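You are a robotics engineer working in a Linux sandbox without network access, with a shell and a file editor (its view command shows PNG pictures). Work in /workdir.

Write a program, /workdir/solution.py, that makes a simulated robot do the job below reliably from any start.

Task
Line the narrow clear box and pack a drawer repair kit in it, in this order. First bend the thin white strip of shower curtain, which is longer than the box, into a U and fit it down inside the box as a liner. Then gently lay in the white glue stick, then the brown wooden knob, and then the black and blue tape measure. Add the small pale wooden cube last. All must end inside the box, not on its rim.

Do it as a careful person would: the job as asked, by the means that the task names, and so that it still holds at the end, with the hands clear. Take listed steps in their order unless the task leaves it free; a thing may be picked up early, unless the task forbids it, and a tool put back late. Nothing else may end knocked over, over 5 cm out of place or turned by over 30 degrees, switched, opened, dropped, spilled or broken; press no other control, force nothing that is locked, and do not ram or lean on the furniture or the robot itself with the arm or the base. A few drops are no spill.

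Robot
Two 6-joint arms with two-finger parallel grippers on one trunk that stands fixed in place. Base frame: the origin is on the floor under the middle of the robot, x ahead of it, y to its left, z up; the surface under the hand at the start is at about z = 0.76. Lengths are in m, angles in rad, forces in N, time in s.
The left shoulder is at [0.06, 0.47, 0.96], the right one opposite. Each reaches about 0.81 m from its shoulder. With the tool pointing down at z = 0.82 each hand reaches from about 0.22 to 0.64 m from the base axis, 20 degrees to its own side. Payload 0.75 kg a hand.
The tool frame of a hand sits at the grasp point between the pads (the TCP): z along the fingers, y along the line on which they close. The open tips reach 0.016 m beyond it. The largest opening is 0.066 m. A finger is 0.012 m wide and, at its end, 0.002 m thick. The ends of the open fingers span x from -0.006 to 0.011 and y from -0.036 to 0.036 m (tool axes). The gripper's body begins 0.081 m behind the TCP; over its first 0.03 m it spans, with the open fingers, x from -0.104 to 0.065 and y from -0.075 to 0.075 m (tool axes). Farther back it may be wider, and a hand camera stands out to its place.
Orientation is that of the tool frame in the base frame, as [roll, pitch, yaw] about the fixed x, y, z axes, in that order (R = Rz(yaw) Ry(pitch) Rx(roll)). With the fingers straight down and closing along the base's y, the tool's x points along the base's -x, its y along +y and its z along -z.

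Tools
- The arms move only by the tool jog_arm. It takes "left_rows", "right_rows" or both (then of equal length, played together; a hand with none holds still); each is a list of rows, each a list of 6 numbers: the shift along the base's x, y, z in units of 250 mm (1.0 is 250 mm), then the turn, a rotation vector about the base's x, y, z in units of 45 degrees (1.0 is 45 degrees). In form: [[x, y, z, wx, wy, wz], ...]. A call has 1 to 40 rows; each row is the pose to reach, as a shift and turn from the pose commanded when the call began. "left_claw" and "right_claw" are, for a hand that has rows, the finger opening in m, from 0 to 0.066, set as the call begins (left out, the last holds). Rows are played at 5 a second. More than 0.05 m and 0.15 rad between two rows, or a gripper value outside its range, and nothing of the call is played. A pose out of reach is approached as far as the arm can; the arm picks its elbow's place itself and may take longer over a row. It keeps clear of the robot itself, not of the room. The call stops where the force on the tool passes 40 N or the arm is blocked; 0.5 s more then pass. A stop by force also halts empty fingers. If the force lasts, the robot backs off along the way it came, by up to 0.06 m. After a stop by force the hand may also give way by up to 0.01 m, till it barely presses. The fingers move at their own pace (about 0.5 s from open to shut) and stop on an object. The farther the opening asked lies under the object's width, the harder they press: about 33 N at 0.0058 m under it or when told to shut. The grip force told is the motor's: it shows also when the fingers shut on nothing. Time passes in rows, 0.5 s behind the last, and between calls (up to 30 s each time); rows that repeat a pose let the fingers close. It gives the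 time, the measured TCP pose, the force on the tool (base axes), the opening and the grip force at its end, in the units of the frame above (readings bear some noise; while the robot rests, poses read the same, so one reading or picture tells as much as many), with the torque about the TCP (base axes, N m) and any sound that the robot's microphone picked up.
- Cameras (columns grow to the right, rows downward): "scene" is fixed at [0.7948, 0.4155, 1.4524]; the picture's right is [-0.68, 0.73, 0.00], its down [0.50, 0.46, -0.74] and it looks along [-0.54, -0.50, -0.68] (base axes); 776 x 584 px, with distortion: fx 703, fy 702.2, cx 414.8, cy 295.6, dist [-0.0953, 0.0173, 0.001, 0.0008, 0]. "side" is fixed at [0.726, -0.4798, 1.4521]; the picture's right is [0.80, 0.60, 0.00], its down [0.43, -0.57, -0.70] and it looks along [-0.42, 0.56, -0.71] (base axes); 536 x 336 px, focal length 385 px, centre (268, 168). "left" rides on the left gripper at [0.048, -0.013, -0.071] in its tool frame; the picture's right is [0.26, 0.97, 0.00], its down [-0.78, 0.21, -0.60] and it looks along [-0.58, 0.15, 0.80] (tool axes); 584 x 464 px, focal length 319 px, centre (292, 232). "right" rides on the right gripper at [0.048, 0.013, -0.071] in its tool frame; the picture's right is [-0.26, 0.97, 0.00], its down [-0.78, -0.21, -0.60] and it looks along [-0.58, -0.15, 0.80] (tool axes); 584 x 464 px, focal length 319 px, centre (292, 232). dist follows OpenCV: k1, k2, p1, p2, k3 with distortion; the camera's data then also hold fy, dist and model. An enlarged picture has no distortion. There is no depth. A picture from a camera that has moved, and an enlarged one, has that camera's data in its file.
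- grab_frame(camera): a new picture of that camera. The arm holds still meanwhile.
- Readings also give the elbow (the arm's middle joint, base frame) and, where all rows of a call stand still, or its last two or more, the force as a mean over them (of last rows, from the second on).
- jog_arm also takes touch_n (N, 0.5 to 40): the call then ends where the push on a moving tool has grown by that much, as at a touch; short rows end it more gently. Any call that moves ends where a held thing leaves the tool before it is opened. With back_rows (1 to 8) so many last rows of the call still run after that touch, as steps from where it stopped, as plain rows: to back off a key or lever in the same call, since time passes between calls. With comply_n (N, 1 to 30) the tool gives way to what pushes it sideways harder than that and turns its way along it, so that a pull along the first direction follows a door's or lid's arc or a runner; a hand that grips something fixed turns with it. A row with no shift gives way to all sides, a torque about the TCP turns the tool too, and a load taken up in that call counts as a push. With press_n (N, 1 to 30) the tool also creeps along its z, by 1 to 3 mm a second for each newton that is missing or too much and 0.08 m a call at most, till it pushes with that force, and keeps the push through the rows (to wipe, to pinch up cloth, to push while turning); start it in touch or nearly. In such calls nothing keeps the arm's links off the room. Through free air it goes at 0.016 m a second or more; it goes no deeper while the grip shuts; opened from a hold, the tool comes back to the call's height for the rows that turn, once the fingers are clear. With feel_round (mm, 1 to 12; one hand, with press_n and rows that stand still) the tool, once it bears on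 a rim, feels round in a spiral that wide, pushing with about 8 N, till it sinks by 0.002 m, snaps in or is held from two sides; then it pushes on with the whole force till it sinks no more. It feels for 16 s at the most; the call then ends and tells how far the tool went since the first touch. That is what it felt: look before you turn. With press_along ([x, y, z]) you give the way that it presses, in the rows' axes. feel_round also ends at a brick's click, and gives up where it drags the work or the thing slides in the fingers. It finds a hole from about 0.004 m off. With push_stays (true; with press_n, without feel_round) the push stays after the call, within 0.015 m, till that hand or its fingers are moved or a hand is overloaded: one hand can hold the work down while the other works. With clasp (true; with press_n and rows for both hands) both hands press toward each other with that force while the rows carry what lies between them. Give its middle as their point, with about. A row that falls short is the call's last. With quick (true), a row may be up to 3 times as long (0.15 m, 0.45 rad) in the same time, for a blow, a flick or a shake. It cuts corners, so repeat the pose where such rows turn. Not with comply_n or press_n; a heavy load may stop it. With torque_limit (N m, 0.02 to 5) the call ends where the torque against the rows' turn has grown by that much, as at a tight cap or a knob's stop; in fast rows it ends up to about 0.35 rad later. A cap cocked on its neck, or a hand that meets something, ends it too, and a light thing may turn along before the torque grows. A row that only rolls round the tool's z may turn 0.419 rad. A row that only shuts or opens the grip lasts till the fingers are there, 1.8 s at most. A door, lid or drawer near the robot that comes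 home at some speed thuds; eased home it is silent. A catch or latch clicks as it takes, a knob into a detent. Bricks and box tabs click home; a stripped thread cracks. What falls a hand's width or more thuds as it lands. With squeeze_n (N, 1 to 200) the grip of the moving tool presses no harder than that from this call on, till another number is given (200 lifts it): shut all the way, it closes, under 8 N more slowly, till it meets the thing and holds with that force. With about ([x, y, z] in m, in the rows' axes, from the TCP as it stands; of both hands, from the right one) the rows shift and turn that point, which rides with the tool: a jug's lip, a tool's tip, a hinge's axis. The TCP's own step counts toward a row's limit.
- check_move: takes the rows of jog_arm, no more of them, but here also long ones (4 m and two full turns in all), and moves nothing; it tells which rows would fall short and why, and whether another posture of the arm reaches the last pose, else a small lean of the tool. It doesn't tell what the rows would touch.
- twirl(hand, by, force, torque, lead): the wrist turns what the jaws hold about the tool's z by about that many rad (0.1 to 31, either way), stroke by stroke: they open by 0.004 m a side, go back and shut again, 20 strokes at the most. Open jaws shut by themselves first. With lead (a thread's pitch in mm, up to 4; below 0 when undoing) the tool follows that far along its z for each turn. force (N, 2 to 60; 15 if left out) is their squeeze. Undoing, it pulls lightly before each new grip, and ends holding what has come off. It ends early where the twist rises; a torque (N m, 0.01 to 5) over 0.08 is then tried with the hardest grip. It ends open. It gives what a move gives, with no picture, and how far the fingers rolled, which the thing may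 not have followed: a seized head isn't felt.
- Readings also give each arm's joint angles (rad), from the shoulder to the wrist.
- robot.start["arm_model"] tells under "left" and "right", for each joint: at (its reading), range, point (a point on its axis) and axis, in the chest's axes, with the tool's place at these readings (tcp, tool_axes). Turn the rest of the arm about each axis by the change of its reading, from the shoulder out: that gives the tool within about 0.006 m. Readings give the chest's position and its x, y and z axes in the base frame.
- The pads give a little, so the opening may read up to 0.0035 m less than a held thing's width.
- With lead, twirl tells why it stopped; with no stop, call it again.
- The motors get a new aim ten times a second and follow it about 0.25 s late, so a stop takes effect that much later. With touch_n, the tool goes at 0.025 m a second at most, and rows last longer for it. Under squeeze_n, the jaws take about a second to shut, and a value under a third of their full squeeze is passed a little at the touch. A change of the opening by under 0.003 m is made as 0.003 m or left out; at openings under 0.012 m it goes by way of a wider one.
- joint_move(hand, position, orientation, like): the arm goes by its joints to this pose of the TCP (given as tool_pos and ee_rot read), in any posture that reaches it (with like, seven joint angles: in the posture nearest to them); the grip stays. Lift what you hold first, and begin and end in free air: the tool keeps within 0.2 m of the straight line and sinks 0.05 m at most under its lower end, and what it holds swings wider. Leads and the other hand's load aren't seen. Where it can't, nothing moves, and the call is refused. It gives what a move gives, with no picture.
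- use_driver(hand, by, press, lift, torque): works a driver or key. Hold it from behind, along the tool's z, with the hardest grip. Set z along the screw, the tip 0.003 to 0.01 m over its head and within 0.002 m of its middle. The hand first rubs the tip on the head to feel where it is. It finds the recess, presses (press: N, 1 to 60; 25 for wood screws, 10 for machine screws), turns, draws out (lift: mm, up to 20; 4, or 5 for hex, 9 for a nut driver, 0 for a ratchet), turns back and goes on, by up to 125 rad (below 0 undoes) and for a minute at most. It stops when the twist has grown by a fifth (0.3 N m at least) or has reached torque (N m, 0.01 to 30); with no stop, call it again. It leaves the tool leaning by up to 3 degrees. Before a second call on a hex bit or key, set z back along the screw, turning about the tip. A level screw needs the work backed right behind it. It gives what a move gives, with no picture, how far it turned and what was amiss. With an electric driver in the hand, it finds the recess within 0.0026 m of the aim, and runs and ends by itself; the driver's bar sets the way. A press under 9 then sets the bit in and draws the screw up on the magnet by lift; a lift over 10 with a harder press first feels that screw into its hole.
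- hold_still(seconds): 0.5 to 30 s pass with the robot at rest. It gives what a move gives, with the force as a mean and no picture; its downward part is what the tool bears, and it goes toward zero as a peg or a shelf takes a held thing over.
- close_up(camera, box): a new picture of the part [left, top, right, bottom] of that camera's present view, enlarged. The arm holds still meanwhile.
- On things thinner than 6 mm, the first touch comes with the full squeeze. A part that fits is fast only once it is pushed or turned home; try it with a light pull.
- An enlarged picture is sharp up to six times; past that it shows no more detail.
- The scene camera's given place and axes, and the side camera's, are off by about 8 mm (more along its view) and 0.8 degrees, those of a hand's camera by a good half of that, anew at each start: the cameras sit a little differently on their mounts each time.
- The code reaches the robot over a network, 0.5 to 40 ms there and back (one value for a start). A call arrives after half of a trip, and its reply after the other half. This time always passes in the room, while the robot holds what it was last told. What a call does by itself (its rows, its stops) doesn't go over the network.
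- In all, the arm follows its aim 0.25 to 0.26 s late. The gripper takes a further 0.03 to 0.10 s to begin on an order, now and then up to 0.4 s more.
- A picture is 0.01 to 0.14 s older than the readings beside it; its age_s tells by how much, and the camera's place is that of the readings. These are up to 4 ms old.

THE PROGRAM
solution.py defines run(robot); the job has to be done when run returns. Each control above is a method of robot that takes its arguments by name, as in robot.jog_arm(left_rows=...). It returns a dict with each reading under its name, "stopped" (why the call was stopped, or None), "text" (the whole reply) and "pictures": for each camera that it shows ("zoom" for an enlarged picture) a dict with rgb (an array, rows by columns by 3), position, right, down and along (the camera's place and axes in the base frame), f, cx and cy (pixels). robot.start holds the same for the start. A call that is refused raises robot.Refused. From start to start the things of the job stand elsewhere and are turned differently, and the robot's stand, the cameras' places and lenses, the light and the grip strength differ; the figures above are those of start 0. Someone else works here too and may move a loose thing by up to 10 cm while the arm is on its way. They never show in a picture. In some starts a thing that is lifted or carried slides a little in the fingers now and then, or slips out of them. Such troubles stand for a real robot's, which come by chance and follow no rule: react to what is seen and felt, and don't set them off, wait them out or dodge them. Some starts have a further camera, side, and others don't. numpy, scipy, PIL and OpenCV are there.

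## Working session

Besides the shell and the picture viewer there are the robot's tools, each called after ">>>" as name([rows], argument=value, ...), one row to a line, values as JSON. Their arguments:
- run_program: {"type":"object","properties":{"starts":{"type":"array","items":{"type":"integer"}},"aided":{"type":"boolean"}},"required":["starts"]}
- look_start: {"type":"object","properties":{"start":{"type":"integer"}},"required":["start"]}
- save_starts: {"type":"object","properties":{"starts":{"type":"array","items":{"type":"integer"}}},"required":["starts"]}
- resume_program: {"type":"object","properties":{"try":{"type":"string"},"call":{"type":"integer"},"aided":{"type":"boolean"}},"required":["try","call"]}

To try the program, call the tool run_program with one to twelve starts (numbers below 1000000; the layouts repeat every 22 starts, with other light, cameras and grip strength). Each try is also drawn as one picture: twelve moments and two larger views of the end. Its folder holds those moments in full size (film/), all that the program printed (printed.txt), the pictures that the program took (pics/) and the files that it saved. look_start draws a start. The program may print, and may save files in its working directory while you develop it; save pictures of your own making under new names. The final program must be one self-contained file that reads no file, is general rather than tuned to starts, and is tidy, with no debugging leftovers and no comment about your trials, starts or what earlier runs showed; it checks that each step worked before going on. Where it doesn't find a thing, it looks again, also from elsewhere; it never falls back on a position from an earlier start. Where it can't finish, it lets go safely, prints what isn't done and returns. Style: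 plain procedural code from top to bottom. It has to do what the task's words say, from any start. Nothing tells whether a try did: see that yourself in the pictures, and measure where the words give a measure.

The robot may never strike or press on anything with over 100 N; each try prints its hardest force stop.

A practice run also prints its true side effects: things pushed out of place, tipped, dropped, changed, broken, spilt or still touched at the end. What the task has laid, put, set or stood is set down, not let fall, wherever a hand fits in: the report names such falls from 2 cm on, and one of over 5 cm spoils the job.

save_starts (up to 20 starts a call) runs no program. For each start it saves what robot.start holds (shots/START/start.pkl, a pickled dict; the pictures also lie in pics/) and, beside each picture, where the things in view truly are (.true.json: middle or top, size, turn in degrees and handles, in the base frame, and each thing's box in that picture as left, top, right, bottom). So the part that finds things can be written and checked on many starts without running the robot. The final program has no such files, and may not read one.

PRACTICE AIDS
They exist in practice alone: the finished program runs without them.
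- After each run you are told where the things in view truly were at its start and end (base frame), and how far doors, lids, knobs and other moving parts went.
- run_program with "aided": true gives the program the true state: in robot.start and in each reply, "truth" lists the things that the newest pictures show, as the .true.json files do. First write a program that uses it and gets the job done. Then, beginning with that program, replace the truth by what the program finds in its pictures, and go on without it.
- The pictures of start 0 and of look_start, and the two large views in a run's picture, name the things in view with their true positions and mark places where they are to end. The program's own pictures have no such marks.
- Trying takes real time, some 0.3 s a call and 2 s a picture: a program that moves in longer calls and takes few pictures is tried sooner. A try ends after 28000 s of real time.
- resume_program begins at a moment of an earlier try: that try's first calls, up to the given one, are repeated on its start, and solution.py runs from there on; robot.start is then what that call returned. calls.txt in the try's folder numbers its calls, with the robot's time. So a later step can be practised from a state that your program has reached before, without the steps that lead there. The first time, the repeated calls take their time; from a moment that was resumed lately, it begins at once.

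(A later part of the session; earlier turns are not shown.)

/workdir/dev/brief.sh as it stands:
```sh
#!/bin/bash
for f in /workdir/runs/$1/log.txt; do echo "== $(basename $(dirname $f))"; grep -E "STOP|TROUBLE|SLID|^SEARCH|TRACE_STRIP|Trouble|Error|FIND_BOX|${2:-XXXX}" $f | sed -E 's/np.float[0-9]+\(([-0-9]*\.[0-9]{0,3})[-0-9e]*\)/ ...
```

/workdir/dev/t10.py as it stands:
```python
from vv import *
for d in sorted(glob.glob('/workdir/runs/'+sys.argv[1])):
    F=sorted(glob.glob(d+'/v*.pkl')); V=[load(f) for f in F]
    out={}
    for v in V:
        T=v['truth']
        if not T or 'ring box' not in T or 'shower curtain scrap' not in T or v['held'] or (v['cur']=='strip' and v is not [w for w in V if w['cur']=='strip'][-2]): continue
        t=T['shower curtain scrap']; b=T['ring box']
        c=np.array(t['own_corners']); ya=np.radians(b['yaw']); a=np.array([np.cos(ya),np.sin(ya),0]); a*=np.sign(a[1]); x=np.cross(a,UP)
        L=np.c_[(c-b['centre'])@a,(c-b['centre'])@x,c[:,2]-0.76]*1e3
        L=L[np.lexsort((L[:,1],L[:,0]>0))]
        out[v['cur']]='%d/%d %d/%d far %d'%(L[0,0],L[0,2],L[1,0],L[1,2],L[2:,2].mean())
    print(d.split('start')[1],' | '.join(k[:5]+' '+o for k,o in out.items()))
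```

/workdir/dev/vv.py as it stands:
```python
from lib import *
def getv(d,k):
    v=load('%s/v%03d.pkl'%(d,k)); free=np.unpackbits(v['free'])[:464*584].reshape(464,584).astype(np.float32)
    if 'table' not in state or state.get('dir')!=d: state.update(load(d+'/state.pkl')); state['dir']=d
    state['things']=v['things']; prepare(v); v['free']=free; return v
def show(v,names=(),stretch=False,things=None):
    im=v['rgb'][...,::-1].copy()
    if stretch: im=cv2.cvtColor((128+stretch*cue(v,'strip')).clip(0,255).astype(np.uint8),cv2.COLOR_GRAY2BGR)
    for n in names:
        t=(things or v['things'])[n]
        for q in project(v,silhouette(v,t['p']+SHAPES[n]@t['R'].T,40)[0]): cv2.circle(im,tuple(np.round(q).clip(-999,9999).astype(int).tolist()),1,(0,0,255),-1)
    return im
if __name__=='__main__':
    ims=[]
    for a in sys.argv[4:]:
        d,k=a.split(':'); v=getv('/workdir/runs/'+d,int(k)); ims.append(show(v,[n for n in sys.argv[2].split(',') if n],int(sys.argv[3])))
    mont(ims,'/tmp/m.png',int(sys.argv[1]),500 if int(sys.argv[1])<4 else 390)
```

>>> run_program(starts=[112,113,167,176,177,178,179,180,181,182,183,184], aided=true)

```text
start 112: the program ran to its end; ended at 346 s after 288 calls; force stops 0; side effects: none; picture: runs/056_start112/film.png
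truly, at the start (base frame, m): shower curtain scrap middle [0.37, -0.2, 0.761], its own corners [[0.264, -0.178, 0.76], [0.268, -0.238, 0.76], [0.476, -0.222, 0.76], [0.472, -0.162, 0.76]], 100% lying open; ring box top [0.407, 0.002, 0.764], turned -97.0 degrees; glue stick middle [0.28, 0.0, 0.774], turned 0.0 degrees; old wooden knob middle [0.307, 0.18, 0.773], turned 177.0 degrees; tape measure middle [0.407, 0.311, 0.793], turned 20.0 degrees; wooden block middle [0.342, -0.266, 0.772], turned 161.0 degrees; ring box middle [0.407, 0.002, 0.79], turned -97.0 degrees; black gem middle [0.532, 0.205, 0.767], turned 67.0 degrees; trial board middle [0.28, 0.0, 0.764], turned -90.0 degrees; orange gem middle [0.53, 0.242, 0.767], turned 91.0 degrees; blue dish middle [0.555, 0.225, 0.773], turned -90.0 degrees; black gem middle [0.552, 0.231, 0.767], turned -136.0 degrees; orange gem middle [0.559, 0.209, 0.767], turned -83.0 degrees; clear gem middle [0.536, 0.088, 0.767], turned 155.0 degrees; blue gem middle [0.563, 0.252, 0.767], turned -90.0 degrees; clear gem middle [0.528, 0.063, 0.767], turned -137.0 degrees
truly, at the end (base frame, m): shower curtain scrap middle [0.405, -0.005, 0.775], its own corners [[0.371, -0.06, 0.816], [0.415, -0.074, 0.814], [0.443, 0.056, 0.8], [0.391, 0.071, 0.799]], 70% lying open; ring box top [0.406, 0.001, 0.764], turned -96.0 degrees; glue stick middle [0.425, -0.003, 0.77], turned -4.0 degrees; old wooden knob middle [0.398, -0.038, 0.778], turned -140.0 degrees; tape measure middle [0.405, 0.025, 0.798], turned -94.0 degrees; wooden block middle [0.396, -0.038, 0.803], turned 176.0 degrees; ring box middle [0.406, 0.001, 0.79], turned -96.0 degrees; orange gem middle [0.53, 0.242, 0.767], turned 91.0 degrees; black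 gem middle [0.532, 0.205, 0.767], turned 67.0 degrees; gem cluster middle [0.537, -0.337, 0.763], turned 40.0 degrees; gem cluster middle [0.524, -0.178, 0.763], turned -15.0 degrees; black gem middle [0.552, 0.231, 0.767], turned -136.0 degrees; blue dish middle [0.555, 0.225, 0.773], turned -90.0 degrees; blue gem middle [0.563, 0.252, 0.767], turned -90.0 degrees; orange gem middle [0.559, 0.209, 0.767], turned -83.0 degrees; green dish middle [0.555, 0.375, 0.773], turned -90.0 degrees

start 113: the program ran to its end; ended at 348 s after 294 calls; force stops 0; side effects: none; picture: runs/056_start113/film.png
truly, at the start (base frame, m): shower curtain scrap middle [0.37, -0.2, 0.761], its own corners [[0.264, -0.178, 0.76], [0.268, -0.238, 0.76], [0.476, -0.222, 0.76], [0.472, -0.162, 0.76]], 100% lying open; ring box top [0.404, 0.019, 0.764], turned 97.0 degrees; glue stick middle [0.28, 0.0, 0.774], turned 0.0 degrees; old wooden knob middle [0.393, 0.16, 0.773], turned 146.0 degrees; tape measure middle [0.322, 0.232, 0.793], turned -104.0 degrees; wooden block middle [0.235, -0.369, 0.772], turned 129.0 degrees; ring box middle [0.404, 0.019, 0.79], turned 97.0 degrees; trial board middle [0.28, 0.0, 0.764], turned -90.0 degrees; gem cluster middle [0.524, -0.178, 0.763], turned -15.0 degrees; gem cluster middle [0.552, -0.116, 0.763], turned -70.0 degrees; gem cluster middle [0.537, -0.337, 0.763], turned 40.0 degrees; clear gem middle [0.528, 0.063, 0.767], turned -137.0 degrees; clear gem middle [0.549, 0.047, 0.767], turned -8.0 degrees; clear gem middle [0.536, 0.088, 0.767], turned 155.0 degrees; white dish middle [0.555, 0.075, 0.773], turned -90.0 degrees; clear gem middle [0.557, 0.071, 0.767], turned -133.0 degrees
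truly, at the end (base frame, m): shower curtain scrap middle [0.403, 0.008, 0.776], its own corners [[0.391, -0.056, 0.823], [0.428, -0.05, 0.79], [0.42, 0.086, 0.795], [0.368, 0.075, 0.791]], 71% lying open; ring box top [0.404, 0.019, 0.764], turned 97.0 degrees; glue stick middle [0.384, 0.022, 0.77], turned -175.0 degrees; old wooden knob middle [0.41, -0.021, 0.778], turned -164.0 degrees; tape measure middle [0.405, 0.039, 0.798], turned -85.0 degrees; wooden block middle [0.414, -0.02, 0.803], turned 67.0 degrees; ring box middle [0.404, 0.019, 0.79], turned 97.0 degrees; orange gem middle [0.53, 0.242, 0.767], turned 91.0 degrees; gem cluster middle [0.524, -0.178, 0.763], turned -15.0 degrees; black gem middle [0.532, 0.205, 0.767], turned 67.0 degrees; gem cluster middle [0.537, -0.337, 0.763], turned 40.0 degrees; black gem middle [0.552, 0.231, 0.767], turned -136.0 degrees; blue dish middle [0.555, 0.225, 0.773], turned -90.0 degrees; blue gem middle [0.563, 0.252, 0.767], turned -90.0 degrees; green dish middle [0.555, 0.375, 0.773], turned -90.0 degrees; orange gem middle [0.559, 0.209, 0.767], turned -83.0 degrees

start 167: the program ran to its end; ended at 347 s after 299 calls; force stops 0; side effects: none; picture: runs/056_start167/film.png
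truly, at the start (base frame, m): shower curtain scrap middle [0.37, -0.2, 0.761], its own corners [[0.264, -0.178, 0.76], [0.268, -0.238, 0.76], [0.476, -0.222, 0.76], [0.472, -0.162, 0.76]], 100% lying open; ring box top [0.4, 0.0, 0.764], turned -90.0 degrees; glue stick middle [0.28, 0.0, 0.774], turned 0.0 degrees; old wooden knob middle [0.367, 0.214, 0.773], turned 37.0 degrees; tape measure middle [0.384, 0.288, 0.793], turned 168.0 degrees; wooden block middle [0.454, -0.413, 0.772], turned -78.0 degrees; ring box middle [0.4, 0.0, 0.79], turned -90.0 degrees; trial board middle [0.28, 0.0, 0.764], turned -90.0 degrees; clear gem middle [0.528, 0.063, 0.767], turned -137.0 degrees; clear gem middle [0.536, 0.088, 0.767], turned 155.0 degrees; black gem middle [0.532, 0.205, 0.767], turned 67.0 degrees; white dish middle [0.555, 0.075, 0.773], turned -90.0 degrees; orange gem middle [0.53, 0.242, 0.767], turned 91.0 degrees; clear gem middle [0.549, 0.047, 0.767], turned -8.0 degrees; clear gem middle [0.557, 0.071, 0.767], turned -133.0 degrees; clear gem middle [0.564, 0.093, 0.767], turned -67.0 degrees
truly, at the end (base frame, m): shower curtain scrap middle [0.399, -0.004, 0.764], its own corners [[0.385, 0.034, 0.764], [0.428, 0.026, 0.764], [0.427, 0.056, 0.766], [0.369, 0.055, 0.77]], 58% lying open; ring box top [0.399, 0.0, 0.764], turned -90.0 degrees; glue stick middle [0.42, 0.0, 0.77], turned 2.0 degrees; old wooden knob middle [0.396, -0.039, 0.777], turned 73.0 degrees; tape measure middle [0.396, 0.019, 0.798], turned 90.0 degrees; wooden block middle [0.394, -0.039, 0.803], turned 0.0 degrees; ring box middle [0.399, 0.0, 0.79], turned -90.0 degrees; orange gem middle [0.53, 0.242, 0.767], turned 91.0 degrees; black gem middle [0.532, 0.205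, 0.767], turned 67.0 degrees; black gem middle [0.552, 0.231, 0.767], turned -136.0 degrees; gem cluster middle [0.537, -0.337, 0.763], turned 40.0 degrees; blue dish middle [0.555, 0.225, 0.773], turned -90.0 degrees; gem cluster middle [0.524, -0.178, 0.763], turned -15.0 degrees; blue gem middle [0.563, 0.252, 0.767], turned -90.0 degrees; orange gem middle [0.559, 0.209, 0.767], turned -83.0 degrees; green dish middle [0.555, 0.375, 0.773], turned -90.0 degrees

start 176: the program ran to its end; ended at 342 s after 281 calls; force stops 0; side effects: none; picture: runs/056_start176/film.png
truly, at the start (base frame, m): shower curtain scrap middle [0.37, -0.2, 0.761], its own corners [[0.264, -0.178, 0.76], [0.268, -0.238, 0.76], [0.476, -0.222, 0.76], [0.472, -0.162, 0.76]], 100% lying open; ring box top [0.4, 0.0, 0.764], turned -90.0 degrees; glue stick middle [0.28, 0.0, 0.774], turned 0.0 degrees; old wooden knob middle [0.42, 0.259, 0.773], turned -31.0 degrees; tape measure middle [0.333, 0.239, 0.793], turned -162.0 degrees; wooden block middle [0.459, -0.262, 0.772], turned -40.0 degrees; ring box middle [0.4, 0.0, 0.79], turned -90.0 degrees; trial board middle [0.28, 0.0, 0.764], turned -90.0 degrees; black gem middle [0.532, 0.205, 0.767], turned 67.0 degrees; orange gem middle [0.53, 0.242, 0.767], turned 91.0 degrees; clear gem middle [0.536, 0.088, 0.767], turned 154.0 degrees; blue dish middle [0.555, 0.225, 0.773], turned -90.0 degrees; black gem middle [0.552, 0.231, 0.767], turned -136.0 degrees; orange gem middle [0.559, 0.209, 0.767], turned -83.0 degrees; clear gem middle [0.528, 0.063, 0.767], turned -137.0 degrees; white dish middle [0.555, 0.075, 0.773], turned -90.0 degrees
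truly, at the end (base frame, m): shower curtain scrap middle [0.397, -0.005, 0.775], its own corners [[0.38, -0.073, 0.814], [0.419, -0.068, 0.782], [0.426, 0.064, 0.803], [0.371, 0.062, 0.806]], 71% lying open; ring box top [0.4, 0.0, 0.764], turned -90.0 degrees; glue stick middle [0.383, 0.001, 0.77], turned -179.0 degrees; old wooden knob middle [0.407, -0.04, 0.778], turned -46.0 degrees; tape measure middle [0.404, 0.017, 0.798], turned 91.0 degrees; wooden block middle [0.413, -0.038, 0.803], turned -28.0 degrees; ring box middle [0.4, 0.0, 0.79], turned -90.0 degrees; orange gem middle [0.53, 0.242, 0.767], turned 91.0 degrees; gem cluster middle [0.537, -0.337, 0.763], turned 40.0 degrees; gem cluster middle [0.524, -0.178, 0.763], turned -15.0 degrees; black gem middle [0.532, 0.205, 0.767], turned 67.0 degrees; black gem middle [0.552, 0.231, 0.767], turned -136.0 degrees; blue dish middle [0.555, 0.225, 0.773], turned -90.0 degrees; blue gem middle [0.563, 0.252, 0.767], turned -90.0 degrees; orange gem middle [0.559, 0.209, 0.767], turned -83.0 degrees; green dish middle [0.555, 0.375, 0.773], turned -90.0 degrees

start 177: the program ran to its end; ended at 352 s after 294 calls; force stops 0; side effects: none; picture: runs/056_start177/film.png
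truly, at the start (base frame, m): shower curtain scrap middle [0.37, -0.2, 0.761], its own corners [[0.264, -0.178, 0.76], [0.268, -0.238, 0.76], [0.476, -0.222, 0.76], [0.472, -0.162, 0.76]], 100% lying open; ring box top [0.4, 0.0, 0.764], turned -90.0 degrees; glue stick middle [0.28, 0.0, 0.774], turned 0.0 degrees; old wooden knob middle [0.28, 0.208, 0.773], turned 29.0 degrees; tape measure middle [0.42, 0.253, 0.793], turned -13.0 degrees; wooden block middle [0.287, -0.392, 0.772], turned 116.0 degrees; ring box middle [0.4, 0.0, 0.79], turned -90.0 degrees; trial board middle [0.28, 0.0, 0.764], turned -90.0 degrees; clear gem middle [0.528, 0.063, 0.767], turned -137.0 degrees; clear gem middle [0.536, 0.088, 0.767], turned 155.0 degrees; black gem middle [0.532, 0.205, 0.767], turned 67.0 degrees; white dish middle [0.555, 0.075, 0.773], turned -90.0 degrees; clear gem middle [0.549, 0.047, 0.767], turned -8.0 degrees; clear gem middle [0.557, 0.071, 0.767], turned -133.0 degrees; clear gem middle [0.564, 0.093, 0.767], turned -67.0 degrees; orange gem middle [0.53, 0.242, 0.767], turned 91.0 degrees
truly, at the end (base frame, m): shower curtain scrap middle [0.399, 0.002, 0.775], its own corners [[0.378, -0.071, 0.802], [0.424, -0.065, 0.805], [0.428, 0.063, 0.806], [0.373, 0.064, 0.814]], 70% lying open; ring box top [0.399, -0.001, 0.764], turned -92.0 degrees; glue stick middle [0.378, 0.002, 0.77], turned 3.0 degrees; old wooden knob middle [0.402, -0.035, 0.778], turned 13.0 degrees; tape measure middle [0.403, 0.025, 0.798], turned -91.0 degrees; wooden block middle [0.404, -0.037, 0.803], turned 103.0 degrees; ring box middle [0.399, -0.001, 0.79], turned -92.0 degrees; orange gem middle [0.53, 0.242, 0.767], turned 91.0 degrees; black gem middle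 [0.532, 0.205, 0.767], turned 67.0 degrees; gem cluster middle [0.537, -0.337, 0.763], turned 40.0 degrees; gem cluster middle [0.524, -0.178, 0.763], turned -15.0 degrees; black gem middle [0.552, 0.231, 0.767], turned -136.0 degrees; blue dish middle [0.555, 0.225, 0.773], turned -90.0 degrees; blue gem middle [0.563, 0.252, 0.767], turned -90.0 degrees; orange gem middle [0.559, 0.209, 0.767], turned -83.0 degrees; green dish middle [0.555, 0.375, 0.773], turned -90.0 degrees

start 178: the program ran to its end; ended at 350 s after 296 calls; force stops 0; side effects: none; picture: runs/056_start178/film.png
truly, at the start (base frame, m): shower curtain scrap middle [0.37, -0.2, 0.761], its own corners [[0.264, -0.178, 0.76], [0.268, -0.238, 0.76], [0.476, -0.222, 0.76], [0.472, -0.162, 0.76]], 100% lying open; ring box top [0.407, 0.002, 0.764], turned -97.0 degrees; glue stick middle [0.28, 0.0, 0.774], turned 0.0 degrees; old wooden knob middle [0.307, 0.18, 0.773], turned 177.0 degrees; tape measure middle [0.407, 0.311, 0.793], turned 20.0 degrees; wooden block middle [0.342, -0.266, 0.772], turned 161.0 degrees; ring box middle [0.407, 0.002, 0.79], turned -97.0 degrees; trial board middle [0.28, 0.0, 0.764], turned -90.0 degrees; clear gem middle [0.528, 0.063, 0.767], turned -137.0 degrees; clear gem middle [0.536, 0.088, 0.767], turned 155.0 degrees; black gem middle [0.532, 0.205, 0.767], turned 67.0 degrees; white dish middle [0.555, 0.075, 0.773], turned -90.0 degrees; clear gem middle [0.549, 0.047, 0.767], turned -8.0 degrees; clear gem middle [0.557, 0.071, 0.767], turned -133.0 degrees; orange gem middle [0.53, 0.242, 0.767], turned 91.0 degrees; clear gem middle [0.564, 0.093, 0.767], turned -67.0 degrees
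truly, at the end (base frame, m): shower curtain scrap middle [0.408, 0.001, 0.775], its own corners [[0.376, -0.062, 0.803], [0.425, -0.067, 0.813], [0.441, 0.063, 0.806], [0.387, 0.068, 0.806]], 69% lying open; ring box top [0.407, 0.002, 0.764], turned -97.0 degrees; glue stick middle [0.426, -0.001, 0.77], turned -6.0 degrees; old wooden knob middle [0.399, -0.037, 0.778], turned -142.0 degrees; tape measure middle [0.407, 0.026, 0.798], turned -96.0 degrees; wooden block middle [0.398, -0.037, 0.803], turned 173.0 degrees; ring box middle [0.407, 0.002, 0.79], turned -97.0 degrees; orange gem middle [0.53, 0.242, 0.767], turned 91.0 degrees; gem cluster middle [0.537, -0.337, 0.763], turned 40.0 degrees; gem cluster middle [0.524, -0.178, 0.763], turned -15.0 degrees; black gem middle [0.532, 0.205, 0.767], turned 67.0 degrees; black gem middle [0.552, 0.231, 0.767], turned -136.0 degrees; blue dish middle [0.555, 0.225, 0.773], turned -90.0 degrees; blue gem middle [0.563, 0.252, 0.767], turned -90.0 degrees; orange gem middle [0.559, 0.209, 0.767], turned -83.0 degrees; green dish middle [0.555, 0.375, 0.773], turned -90.0 degrees

start 179: the program ran to its end; ended at 358 s after 307 calls; force stops 0; side effects: none; picture: runs/056_start179/film.png
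truly, at the start (base frame, m): shower curtain scrap middle [0.37, -0.2, 0.761], its own corners [[0.264, -0.178, 0.76], [0.268, -0.238, 0.76], [0.476, -0.222, 0.76], [0.472, -0.162, 0.76]], 100% lying open; ring box top [0.404, 0.019, 0.764], turned 97.0 degrees; glue stick middle [0.28, 0.0, 0.774], turned 0.0 degrees; old wooden knob middle [0.393, 0.16, 0.773], turned 146.0 degrees; tape measure middle [0.322, 0.232, 0.793], turned -104.0 degrees; wooden block middle [0.235, -0.369, 0.772], turned 129.0 degrees; ring box middle [0.404, 0.019, 0.79], turned 97.0 degrees; trial board middle [0.28, 0.0, 0.764], turned -90.0 degrees; black gem middle [0.532, 0.205, 0.767], turned 67.0 degrees; clear gem middle [0.528, 0.063, 0.767], turned -137.0 degrees; clear gem middle [0.536, 0.088, 0.767], turned 154.0 degrees; orange gem middle [0.53, 0.242, 0.767], turned 91.0 degrees; white dish middle [0.555, 0.075, 0.773], turned -90.0 degrees; clear gem middle [0.557, 0.071, 0.767], turned -133.0 degrees; blue dish middle [0.555, 0.225, 0.773], turned -90.0 degrees; clear gem middle [0.549, 0.047, 0.767], turned -8.0 degrees
truly, at the end (base frame, m): shower curtain scrap middle [0.404, 0.015, 0.776], its own corners [[0.388, -0.051, 0.817], [0.433, -0.05, 0.814], [0.427, 0.082, 0.804], [0.373, 0.083, 0.804]], 71% lying open; ring box top [0.404, 0.019, 0.764], turned 97.0 degrees; glue stick middle [0.422, 0.023, 0.77], turned 8.0 degrees; old wooden knob middle [0.406, -0.018, 0.778], turned -163.0 degrees; tape measure middle [0.397, 0.04, 0.798], turned -84.0 degrees; wooden block middle [0.404, -0.017, 0.803], turned 97.0 degrees; ring box middle [0.404, 0.019, 0.79], turned 97.0 degrees; orange gem middle [0.53, 0.242, 0.767], turned 91.0 degrees; gem cluster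 middle [0.524, -0.178, 0.763], turned -15.0 degrees; black gem middle [0.532, 0.205, 0.767], turned 67.0 degrees; black gem middle [0.552, 0.231, 0.767], turned -136.0 degrees; blue dish middle [0.555, 0.225, 0.773], turned -90.0 degrees; gem cluster middle [0.537, -0.337, 0.763], turned 40.0 degrees; blue gem middle [0.563, 0.252, 0.767], turned -90.0 degrees; green dish middle [0.555, 0.375, 0.773], turned -90.0 degrees; orange gem middle [0.559, 0.209, 0.767], turned -83.0 degrees

start 180: the program ran to its end; ended at 363 s after 308 calls; force stops 0; side effects: none; picture: runs/056_start180/film.png
truly, at the start (base frame, m): shower curtain scrap middle [0.42, -0.25, 0.761], its own corners [[0.313, -0.228, 0.76], [0.318, -0.288, 0.76], [0.526, -0.272, 0.76], [0.522, -0.212, 0.76]], 100% lying open; ring box top [0.45, -0.05, 0.764], turned -90.0 degrees; glue stick middle [0.33, -0.05, 0.774], turned 0.0 degrees; old wooden knob middle [0.356, 0.239, 0.773], turned 145.0 degrees; tape measure middle [0.447, 0.085, 0.793], turned 90.0 degrees; wooden block middle [0.446, -0.483, 0.772], turned -96.0 degrees; ring box middle [0.45, -0.05, 0.79], turned -90.0 degrees; trial board middle [0.33, -0.05, 0.764], turned -90.0 degrees; clear gem middle [0.578, 0.013, 0.767], turned -137.0 degrees; black gem middle [0.582, 0.155, 0.767], turned 67.0 degrees; clear gem middle [0.586, 0.038, 0.767], turned 154.0 degrees; orange gem middle [0.58, 0.192, 0.767], turned 91.0 degrees; white dish middle [0.605, 0.025, 0.773], turned -90.0 degrees; clear gem middle [0.599, -0.003, 0.767], turned -8.0 degrees; clear gem middle [0.607, 0.021, 0.767], turned -133.0 degrees; blue dish middle [0.605, 0.175, 0.773], turned -90.0 degrees
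truly, at the end (base frame, m): shower curtain scrap middle [0.452, -0.053, 0.776], its own corners [[0.43, -0.121, 0.814], [0.475, -0.116, 0.814], [0.478, 0.013, 0.798], [0.425, 0.014, 0.8]], 70% lying open; ring box top [0.451, -0.049, 0.764], turned -91.0 degrees; glue stick middle [0.43, -0.05, 0.77], turned -177.0 degrees; old wooden knob middle [0.455, -0.082, 0.778], turned -155.0 degrees; tape measure middle [0.456, -0.022, 0.798], turned 89.0 degrees; wooden block middle [0.456, -0.082, 0.803], turned -46.0 degrees; ring box middle [0.451, -0.049, 0.79], turned -91.0 degrees; orange gem middle [0.58, 0.192, 0.767], turned 91.0 degrees; gem cluster middle [0.587, -0.387, 0.763], turned 40.0 degrees; gem cluster middle [0.574, -0.228, 0.763], turned -15.0 degrees; black gem middle [0.582, 0.155, 0.767], turned 67.0 degrees; black gem middle [0.602, 0.181, 0.767], turned -136.0 degrees; blue dish middle [0.605, 0.175, 0.773], turned -90.0 degrees; blue gem middle [0.613, 0.202, 0.767], turned -90.0 degrees; green dish middle [0.605, 0.325, 0.773], turned -90.0 degrees; orange gem middle [0.609, 0.159, 0.767], turned -83.0 degrees

start 181: the program ran to its end; ended at 345 s after 280 calls; force stops 0; side effects: none; picture: runs/056_start181/film.png
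truly, at the start (base frame, m): shower curtain scrap middle [0.37, -0.2, 0.761], its own corners [[0.264, -0.178, 0.76], [0.268, -0.238, 0.76], [0.476, -0.222, 0.76], [0.472, -0.162, 0.76]], 100% lying open; ring box top [0.412, -0.018, 0.764], turned 98.0 degrees; glue stick middle [0.28, 0.0, 0.774], turned 0.0 degrees; old wooden knob middle [0.256, 0.269, 0.773], turned -5.0 degrees; tape measure middle [0.416, 0.145, 0.793], turned 153.0 degrees; wooden block middle [0.296, -0.331, 0.772], turned -88.0 degrees; ring box middle [0.412, -0.018, 0.79], turned 98.0 degrees; trial board middle [0.28, 0.0, 0.764], turned -90.0 degrees; gem cluster middle [0.524, -0.178, 0.763], turned -15.0 degrees; gem cluster middle [0.552, -0.116, 0.763], turned -70.0 degrees; clear gem middle [0.528, 0.063, 0.767], turned -137.0 degrees; clear gem middle [0.549, 0.047, 0.767], turned -8.0 degrees; gem cluster middle [0.537, -0.337, 0.763], turned 40.0 degrees; clear gem middle [0.536, 0.088, 0.767], turned 154.0 degrees; white dish middle [0.555, 0.075, 0.773], turned -90.0 degrees; clear gem middle [0.557, 0.071, 0.767], turned -133.0 degrees
truly, at the end (base frame, m): shower curtain scrap middle [0.41, -0.022, 0.775], its own corners [[0.405, -0.092, 0.82], [0.446, -0.078, 0.812], [0.426, 0.047, 0.796], [0.375, 0.042, 0.796]], 71% lying open; ring box top [0.41, -0.017, 0.764], turned 99.0 degrees; glue stick middle [0.431, -0.018, 0.77], turned 8.0 degrees; old wooden knob middle [0.411, -0.05, 0.777], turned 96.0 degrees; tape measure middle [0.405, 0.011, 0.798], turned 97.0 degrees; wooden block middle [0.41, -0.048, 0.803], turned -81.0 degrees; ring box middle [0.41, -0.017, 0.79], turned 99.0 degrees; gem cluster middle [0.537, -0.337, 0.763], turned 40.0 degrees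; orange gem middle [0.53, 0.242, 0.767], turned 91.0 degrees; black gem middle [0.532, 0.205, 0.767], turned 67.0 degrees; gem cluster middle [0.524, -0.178, 0.763], turned -15.0 degrees; black gem middle [0.552, 0.231, 0.767], turned -136.0 degrees; blue dish middle [0.555, 0.225, 0.773], turned -90.0 degrees; blue gem middle [0.563, 0.252, 0.767], turned -90.0 degrees; orange gem middle [0.559, 0.209, 0.767], turned -83.0 degrees; black gem middle [0.579, 0.223, 0.767], turned 165.0 degrees

start 182: the program ran to its end; ended at 397 s after 255 calls; force stops 0; side effects: none; picture: runs/056_start182/film.png
truly, at the start (base frame, m): shower curtain scrap middle [0.37, -0.2, 0.761], its own corners [[0.264, -0.178, 0.76], [0.268, -0.238, 0.76], [0.476, -0.222, 0.76], [0.472, -0.162, 0.76]], 100% lying open; ring box top [0.4, 0.0, 0.764], turned -90.0 degrees; glue stick middle [0.28, 0.0, 0.774], turned 0.0 degrees; old wooden knob middle [0.268, 0.176, 0.773], turned -113.0 degrees; tape measure middle [0.416, 0.237, 0.793], turned 65.0 degrees; wooden block middle [0.339, -0.269, 0.772], turned 163.0 degrees; ring box middle [0.4, 0.0, 0.79], turned -90.0 degrees; trial board middle [0.28, 0.0, 0.764], turned -90.0 degrees; gem cluster middle [0.524, -0.178, 0.763], turned -15.0 degrees; black gem middle [0.532, 0.205, 0.767], turned 67.0 degrees; clear gem middle [0.536, 0.088, 0.767], turned 155.0 degrees; clear gem middle [0.528, 0.063, 0.767], turned -137.0 degrees; orange gem middle [0.53, 0.242, 0.767], turned 91.0 degrees; gem cluster middle [0.552, -0.116, 0.763], turned -70.0 degrees; blue dish middle [0.555, 0.225, 0.773], turned -90.0 degrees; black gem middle [0.552, 0.231, 0.767], turned -136.0 degrees
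truly, at the end (base frame, m): shower curtain scrap middle [0.396, -0.003, 0.781], its own corners [[0.371, -0.064, 0.821], [0.409, -0.071, 0.786], [0.428, 0.063, 0.81], [0.372, 0.065, 0.815]], 69% lying open; ring box top [0.4, 0.0, 0.764], turned -90.0 degrees; glue stick middle [0.257, -0.043, 0.775], turned 0.0 degrees; old wooden knob middle [0.268, 0.176, 0.773], turned -113.0 degrees; tape measure middle [0.416, 0.237, 0.793], turned 65.0 degrees; wooden block middle [0.339, -0.269, 0.772], turned 163.0 degrees; ring box middle [0.4, 0.0, 0.79], turned -90.0 degrees; trial board middle [0.28, 0.0, 0.764], turned -90.0 degrees; gem cluster middle [0.524, -0.178, 0.763], turned -15.0 degrees; gem cluster middle [0.552, -0.116, 0.763], turned -70.0 degrees; clear gem middle [0.528, 0.063, 0.767], turned -137.0 degrees; gem cluster middle [0.537, -0.337, 0.763], turned 40.0 degrees; clear gem middle [0.549, 0.047, 0.767], turned -8.0 degrees; clear gem middle [0.536, 0.088, 0.767], turned 155.0 degrees; clear gem middle [0.557, 0.071, 0.767], turned -133.0 degrees; white dish middle [0.555, 0.075, 0.773], turned -90.0 degrees
truly, parts that move: glue gun trigger slides from 0 (shut) to 14 (open) mm: -0 at the start, -0 to -0 on the way, -0 at the end

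start 183: the program ran to its end; ended at 349 s after 290 calls; force stops 0; side effects: none; picture: runs/056_start183/film.png
truly, at the start (base frame, m): shower curtain scrap middle [0.37, -0.2, 0.761], its own corners [[0.264, -0.178, 0.76], [0.268, -0.238, 0.76], [0.476, -0.222, 0.76], [0.472, -0.162, 0.76]], 100% lying open; ring box top [0.4, 0.0, 0.764], turned -90.0 degrees; glue stick middle [0.28, 0.0, 0.774], turned 0.0 degrees; old wooden knob middle [0.365, 0.235, 0.773], turned 61.0 degrees; tape measure middle [0.361, 0.147, 0.793], turned -176.0 degrees; wooden block middle [0.38, -0.338, 0.772], turned -83.0 degrees; ring box middle [0.4, 0.0, 0.79], turned -90.0 degrees; trial board middle [0.28, 0.0, 0.764], turned -90.0 degrees; clear gem middle [0.528, 0.063, 0.767], turned -137.0 degrees; clear gem middle [0.536, 0.088, 0.767], turned 154.0 degrees; black gem middle [0.532, 0.205, 0.767], turned 67.0 degrees; orange gem middle [0.53, 0.242, 0.767], turned 91.0 degrees; white dish middle [0.555, 0.075, 0.773], turned -90.0 degrees; clear gem middle [0.549, 0.047, 0.767], turned -8.0 degrees; clear gem middle [0.557, 0.071, 0.767], turned -133.0 degrees; gem cluster middle [0.524, -0.178, 0.763], turned -15.0 degrees
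truly, at the end (base frame, m): shower curtain scrap middle [0.4, -0.003, 0.776], its own corners [[0.381, -0.073, 0.811], [0.429, -0.063, 0.812], [0.424, 0.066, 0.806], [0.37, 0.061, 0.807]], 70% lying open; ring box top [0.4, 0.0, 0.764], turned -90.0 degrees; glue stick middle [0.418, 0.002, 0.77], turned -1.0 degrees; old wooden knob middle [0.393, -0.037, 0.778], turned 96.0 degrees; tape measure middle [0.397, 0.023, 0.798], turned 89.0 degrees; wooden block middle [0.395, -0.036, 0.803], turned -90.0 degrees; ring box middle [0.4, 0.0, 0.79], turned -90.0 degrees; orange gem middle [0.53, 0.242, 0.767], turned 91.0 degrees; black gem middle [0.532, 0.205, 0.767], turned 67.0 degrees; gem cluster middle [0.537, -0.337, 0.763], turned 40.0 degrees; black gem middle [0.552, 0.231, 0.767], turned -136.0 degrees; gem cluster middle [0.524, -0.178, 0.763], turned -15.0 degrees; blue dish middle [0.555, 0.225, 0.773], turned -90.0 degrees; blue gem middle [0.563, 0.252, 0.767], turned -90.0 degrees; orange gem middle [0.559, 0.209, 0.767], turned -83.0 degrees; green dish middle [0.555, 0.375, 0.773], turned -90.0 degrees

start 184: the program ran to its end; ended at 364 s after 307 calls; force stops 0; side effects: none; picture: runs/056_start184/film.png
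truly, at the start (base frame, m): shower curtain scrap middle [0.37, -0.2, 0.761], its own corners [[0.264, -0.178, 0.76], [0.268, -0.238, 0.76], [0.476, -0.222, 0.76], [0.472, -0.162, 0.76]], 100% lying open; ring box top [0.408, -0.045, 0.764], turned 100.0 degrees; glue stick middle [0.28, 0.0, 0.774], turned 0.0 degrees; old wooden knob middle [0.315, 0.176, 0.773], turned 58.0 degrees; tape measure middle [0.443, 0.179, 0.793], turned -78.0 degrees; wooden block middle [0.354, -0.292, 0.772], turned 98.0 degrees; ring box middle [0.408, -0.045, 0.79], turned 100.0 degrees; trial board middle [0.28, 0.0, 0.764], turned -90.0 degrees; clear gem middle [0.528, 0.063, 0.767], turned -137.0 degrees; clear gem middle [0.536, 0.088, 0.767], turned 154.0 degrees; clear gem middle [0.549, 0.047, 0.767], turned -8.0 degrees; white dish middle [0.555, 0.075, 0.773], turned -90.0 degrees; clear gem middle [0.557, 0.071, 0.767], turned -133.0 degrees; clear gem middle [0.564, 0.093, 0.767], turned -67.0 degrees; black gem middle [0.532, 0.205, 0.767], turned 67.0 degrees; clear gem middle [0.585, 0.077, 0.767], turned -128.0 degrees
truly, at the end (base frame, m): shower curtain scrap middle [0.406, -0.049, 0.775], its own corners [[0.39, -0.11, 0.811], [0.434, -0.112, 0.784], [0.423, 0.023, 0.792], [0.371, 0.013, 0.8]], 70% lying open; ring box top [0.409, -0.044, 0.764], turned 100.0 degrees; glue stick middle [0.386, -0.044, 0.77], turned -170.0 degrees; old wooden knob middle [0.416, -0.077, 0.778], turned 116.0 degrees; tape measure middle [0.405, -0.016, 0.798], turned -77.0 degrees; wooden block middle [0.418, -0.081, 0.803], turned -170.0 degrees; ring box middle [0.409, -0.044, 0.79], turned 100.0 degrees; orange gem middle [0.53, 0.242, 0.767], turned 91.0 degrees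; gem cluster middle [0.537, -0.337, 0.763], turned 40.0 degrees; black gem middle [0.532, 0.205, 0.767], turned 67.0 degrees; black gem middle [0.552, 0.231, 0.767], turned -136.0 degrees; blue dish middle [0.555, 0.225, 0.773], turned -90.0 degrees; orange gem middle [0.559, 0.209, 0.767], turned -83.0 degrees; blue gem middle [0.563, 0.252, 0.767], turned -90.0 degrees; gem cluster middle [0.524, -0.178, 0.763], turned -15.0 degrees; gem cluster middle [0.562, -0.396, 0.763], turned -82.0 degrees
```

```bash
cd /workdir && dev/brief.sh '056*' '^OK'; grep -v "^  move\|^  grip" runs/056_start182/log.txt | cut -c1-220 | tail -80; cd dev; OMP_NUM_THREADS=1 python3 t10.py '056*'
```

```text
== 056_start112
(0.040, 0.999);(0.004, 0.999);(0.001, 0.996);(-0.005, 0.999);OK The box is lined and packed.;
== 056_start113
(0.003, 0.999);(0.004, 0.999);(4.163, 0.999);OK The box is lined and packed.;
== 056_start167
(0.006, 0.999);(0.004, 0.999);(-0.001, 0.970);OK The box is lined and packed.;
== 056_start176
(0.007, 0.999);(0.006, 0.999);(0.003, 0.991);OK The box is lined and packed.;
== 056_start177
(0.007, 0.999);(0.006, 0.997);(0.003, 0.991);OK The box is lined and packed.;
== 056_start178
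(0.031, 0.998);(4.163, 0.999);(0.003, 0.999);(4.163, 0.997);OK The box is lined and packed.;
== 056_start179
(0.027, 0.744);(0.001, 0.999);(0.007, 0.997);(-0.002, 0.999);SLID tape [ 0.  -0.  -4.2] [0. 0. 0.];OK The box is lined and packed.;
== 056_start180
(0.013, 0.999);(-0.001, 0.999);(0.004, 0.999);(-0.001, 0.998);OK The box is lined and packed.;
== 056_start181
(0.004, 0.999);(0.004, 0.999);(-0.001, 0.978);OK The box is lined and packed.;
== 056_start182
(0.006, 0.999);(0.009, 0.995);(0.004, 0.995);TROUBLE Packing the stick: the stick is not where it was;SEARCH stick #127;SEARCH -> stick;TROUBLE Packing the stick: the left arm was stopped: out of reach;SEARCH stick #167;TROUBLE Stopped, as the stick is not to be seen. Not in the box: stick, knob, tape, cube.;
== 056_start183
(0.012, 0.993);(0.003, 0.999);(0.006, 0.999);(0.006, 0.990);OK The box is lined and packed.;
== 056_start184
(0.016, 0.999);(0.001, 0.999);(0.003, 0.999);(0.004, 0.988);OK The box is lined and packed.;
  fit box [5, 6] [0.4055 0.006  0.7596] y90.6 moved [0.4 1.2 0. ] clear 0.95 seen 2.00
  fit box [5, 6] [0.4056 0.006  0.7596] y90.5 moved [0.5 1.2 0. ] clear 0.95 seen 2.00
TRACE_STRIP -> (np.float64(0.004500000000000046), np.float32(0.9952959))
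PACK stick #115
TAKE ('stick', 'left', 'lean 0.30', 'cost 10.7 room 0.0120 0.0017', (-1, 1)) #115
  look 7 l  box [0.4, 0.0, 0.79] y-90.0 t0 stick [0.257, -0.043, 0.775] y0.0 t90
  fit stick [7] [0.2835 0.0044 0.7686] y92.2 moved [-1.7  0.9  0. ] clear 0.07 seen 0.80
  fit stick [7] [0.2769 0.0144 0.7686] y84.3 moved [-8.2 11.   0. ] clear 0.05 seen 0.53
  look 8 l  box [0.4, 0.0, 0.79] y-90.0 t0 stick [0.257, -0.043, 0.775] y0.0 t90
  fit stick [8] [0.2839 0.005  0.7686] y92.1 moved [-1.2  1.6  0. ] clear 0.03 seen 0.91
  fit stick [8] [ 0.2981 -0.0169  0.7686] y90.5 moved [ 13.  -20.4   0. ] clear 0.25 seen 1.00
TROUBLE Packing the stick: the stick is not where it was
SEARCH stick #127
  look 9 l  box [0.4, 0.0, 0.79] y-90.0 t0 stick [0.257, -0.043, 0.775] y0.0 t90
  look 10 l  box [0.4, 0.0, 0.79] y-90.0 t0 stick [0.257, -0.043, 0.775] y0.0 t90
  look 11 l  box [0.4, 0.0, 0.79] y-90.0 t0 stick [0.257, -0.043, 0.775] y0.0 t90
find stick 3 None
find stick 3 None
  look 12 r  box [0.4, 0.0, 0.79] y-90.0 t0 stick [0.257, -0.043, 0.775] y0.0 t90
  look 13 r  box [0.4, 0.0, 0.79] y-90.0 t0 stick [0.257, -0.043, 0.775] y0.0 t90
  look 14 r  box [0.4, 0.0, 0.79] y-90.0 t0 stick [0.257, -0.043, 0.775] y0.0 t90
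find stick 6 None
find stick 6 None
  look 15 l  box [0.4, 0.0, 0.79] y-90.0 t0 stick [0.257, -0.043, 0.775] y0.0 t90
  look 16 l  box [0.4, 0.0, 0.79] y-90.0 t0 stick [0.257, -0.043, 0.775] y0.0 t90
  look 17 l  box [0.4, 0.0, 0.79] y-90.0 t0 stick [0.257, -0.043, 0.775] y0.0 t90
  look 18 l  box [0.4, 0.0, 0.79] y-90.0 t0 stick [0.257, -0.043, 0.775] y0.0 t90
find stick 10 None
find stick 10 (array([0.1999, 0.3013, 0.7686]), np.float64(106.2), np.float64(0.63), np.float64(1.3))
SEARCH -> stick
TAKE ('stick', 'left', 'lean 0.30', 'cost 32.0 room 0.0120 0.0006', (-1, 1)) #161
TROUBLE Packing the stick: the left arm was stopped: out of reach
SEARCH stick #167
  look 19 l  box [0.4, 0.0, 0.79] y-90.0 t0 stick [0.257, -0.043, 0.775] y0.0 t90
  look 20 l  box [0.4, 0.0, 0.79] y-90.0 t0 stick [0.257, -0.043, 0.775] y0.0 t90
find stick 2 None
find stick 2 None
  look 21 r  box [0.4, 0.0, 0.79] y-90.0 t0 stick [0.257, -0.043, 0.775] y0.0 t90
find stick 3 None
find stick 3 None
  look 22 l  box [0.4, 0.0, 0.79] y-90.0 t0 stick [0.257, -0.043, 0.775] y0.0 t90
  look 23 l  box [0.4, 0.0, 0.79] y-90.0 t0 stick [0.257, -0.043, 0.775] y0.0 t90
  look 24 l  box [0.4, 0.0, 0.79] y-90.0 t0 stick [0.257, -0.043, 0.775] y0.0 t90
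  look 25 l  box [0.4, 0.0, 0.79] y-90.0 t0 stick [0.257, -0.043, 0.775] y0.0 t90
find stick 7 None
find stick 7 None
  look 26 r  box [0.4, 0.0, 0.79] y-90.0 t0 stick [0.257, -0.043, 0.775] y0.0 t90
find stick 8 None
find stick 8 None
  look 27 l  box [0.4, 0.0, 0.79] y-90.0 t0 stick [0.257, -0.043, 0.775] y0.0 t90
  look 28 l  box [0.4, 0.0, 0.79] y-90.0 t0 stick [0.257, -0.043, 0.775] y0.0 t90
  look 29 l  box [0.4, 0.0, 0.79] y-90.0 t0 stick [0.257, -0.043, 0.775] y0.0 t90
  look 30 l  box [0.4, 0.0, 0.79] y-90.0 t0 stick [0.257, -0.043, 0.775] y0.0 t90
find stick 12 None
find stick 12 None
  look 31 r  box [0.4, 0.0, 0.79] y-90.0 t0 stick [0.257, -0.043, 0.775] y0.0 t90
  look 32 r  box [0.4, 0.0, 0.79] y-90.0 t0 stick [0.257, -0.043, 0.775] y0.0 t90
find stick 14 None
find stick 14 None
  look 33 r  box [0.4, 0.0, 0.79] y-90.0 t0 stick [0.257, -0.043, 0.775] y0.0 t90
  look 34 r  box [0.4, 0.0, 0.79] y-90.0 t0 stick [0.257, -0.043, 0.775] y0.0 t90
  look 35 r  box [0.4, 0.0, 0.79] y-90.0 t0 stick [0.257, -0.043, 0.775] y0.0 t90
  look 36 r  box [0.4, 0.0, 0.79] y-90.0 t0 stick [0.257, -0.043, 0.775] y0.0 t90
find stick 18 None
find stick 18 None
  look 37 l  box [0.4, 0.0, 0.79] y-90.0 t0 stick [0.257, -0.043, 0.775] y0.0 t90
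  look 38 l  box [0.4, 0.0, 0.79] y-90.0 t0 stick [0.257, -0.043, 0.775] y0.0 t90
find stick 20 None
find stick 20 None
  look 39 r  box [0.4, 0.0, 0.79] y-90.0 t0 stick [0.257, -0.043, 0.775] y0.0 t90
  look 40 r  box [0.4, 0.0, 0.79] y-90.0 t0 stick [0.257, -0.043, 0.775] y0.0 t90
  look 41 r  box [0.4, 0.0, 0.79] y-90.0 t0 stick [0.257, -0.043, 0.775] y0.0 t90
  look 42 r  box [0.4, 0.0, 0.79] y-90.0 t0 stick [0.257, -0.043, 0.775] y0.0 t90
find stick 24 None
find stick 24 None
  look 43 l  box [0.4, 0.0, 0.79] y-90.0 t0 stick [0.257, -0.043, 0.775] y0.0 t90
find stick 25 None
find stick 25 None
TROUBLE Stopped, as the stick is not to be seen. Not in the box: stick, knob, tape, cube.
END 397.3
112 strip -69/60 -72/39 far 49 | stick -72/58 -67/53 far 44 | knob -65/55 -73/54 far 44 | tape -64/55 -73/53 far 39 | cube -64/55 -73/53 far 39
113 strip -75/67 -70/35 far 37 | stick -74/65 -71/35 far 32 | knob -72/62 -71/30 far 33 | tape -72/62 -71/30 far 33 | cube -72/62 -71/30 far 33
167 strip 56/7 23/18 far 13 | stick 54/14 31/13 far 4 | knob 54/14 31/11 far 4 | tape 55/10 34/4 far 5 | cube 55/10 34/4 far 5
176 strip -74/60 -68/30 far 49 | stick -71/55 -68/27 far 45 | knob -73/54 -67/22 far 45 | tape -73/53 -67/22 far 44 | cube -73/53 -68/22 far 44
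177 strip -65/54 -71/28 far 57 | stick -63/45 -68/48 far 53 | knob -70/44 -64/46 far 55 | tape -70/42 -63/45 far 49 | cube -70/42 -63/45 far 49
178 strip -61/46 -74/60 far 56 | stick -59/42 -68/52 far 52 | knob -68/44 -66/53 far 52 | tape -67/43 -66/52 far 46 | cube -67/43 -66/52 far 46
179 strip -70/60 -69/33 far 53 | stick -71/59 -67/54 far 46 | knob -68/57 -71/53 far 46 | tape -67/56 -72/53 far 44 | cube -67/56 -72/53 far 44
180 strip -69/63 -73/57 far 51 | stick -72/53 -66/52 far 46 | knob -71/53 -67/52 far 46 | tape -72/54 -66/53 far 39 | cube -72/53 -66/53 far 39
181 strip -70/62 -71/56 far 50 | stick -73/61 -64/52 far 47 | knob -73/60 -65/52 far 47 | tape -73/59 -65/52 far 36 | cube -73/59 -65/52 far 36
182 strip -64/60 -71/26 far 52 | stick -64/60 -71/26 far 52
183 strip -65/55 -74/58 far 55 | stick -73/51 -63/52 far 49 | knob -73/52 -63/52 far 49 | tape -73/51 -63/52 far 46 | cube -73/51 -63/52 far 46
184 strip -65/56 -71/26 far 46 | stick -47/52 -71/27 far 42 | knob -61/49 -71/24 far 42 | tape -61/51 -71/24 far 36 | cube -61/51 -71/24 far 36
```

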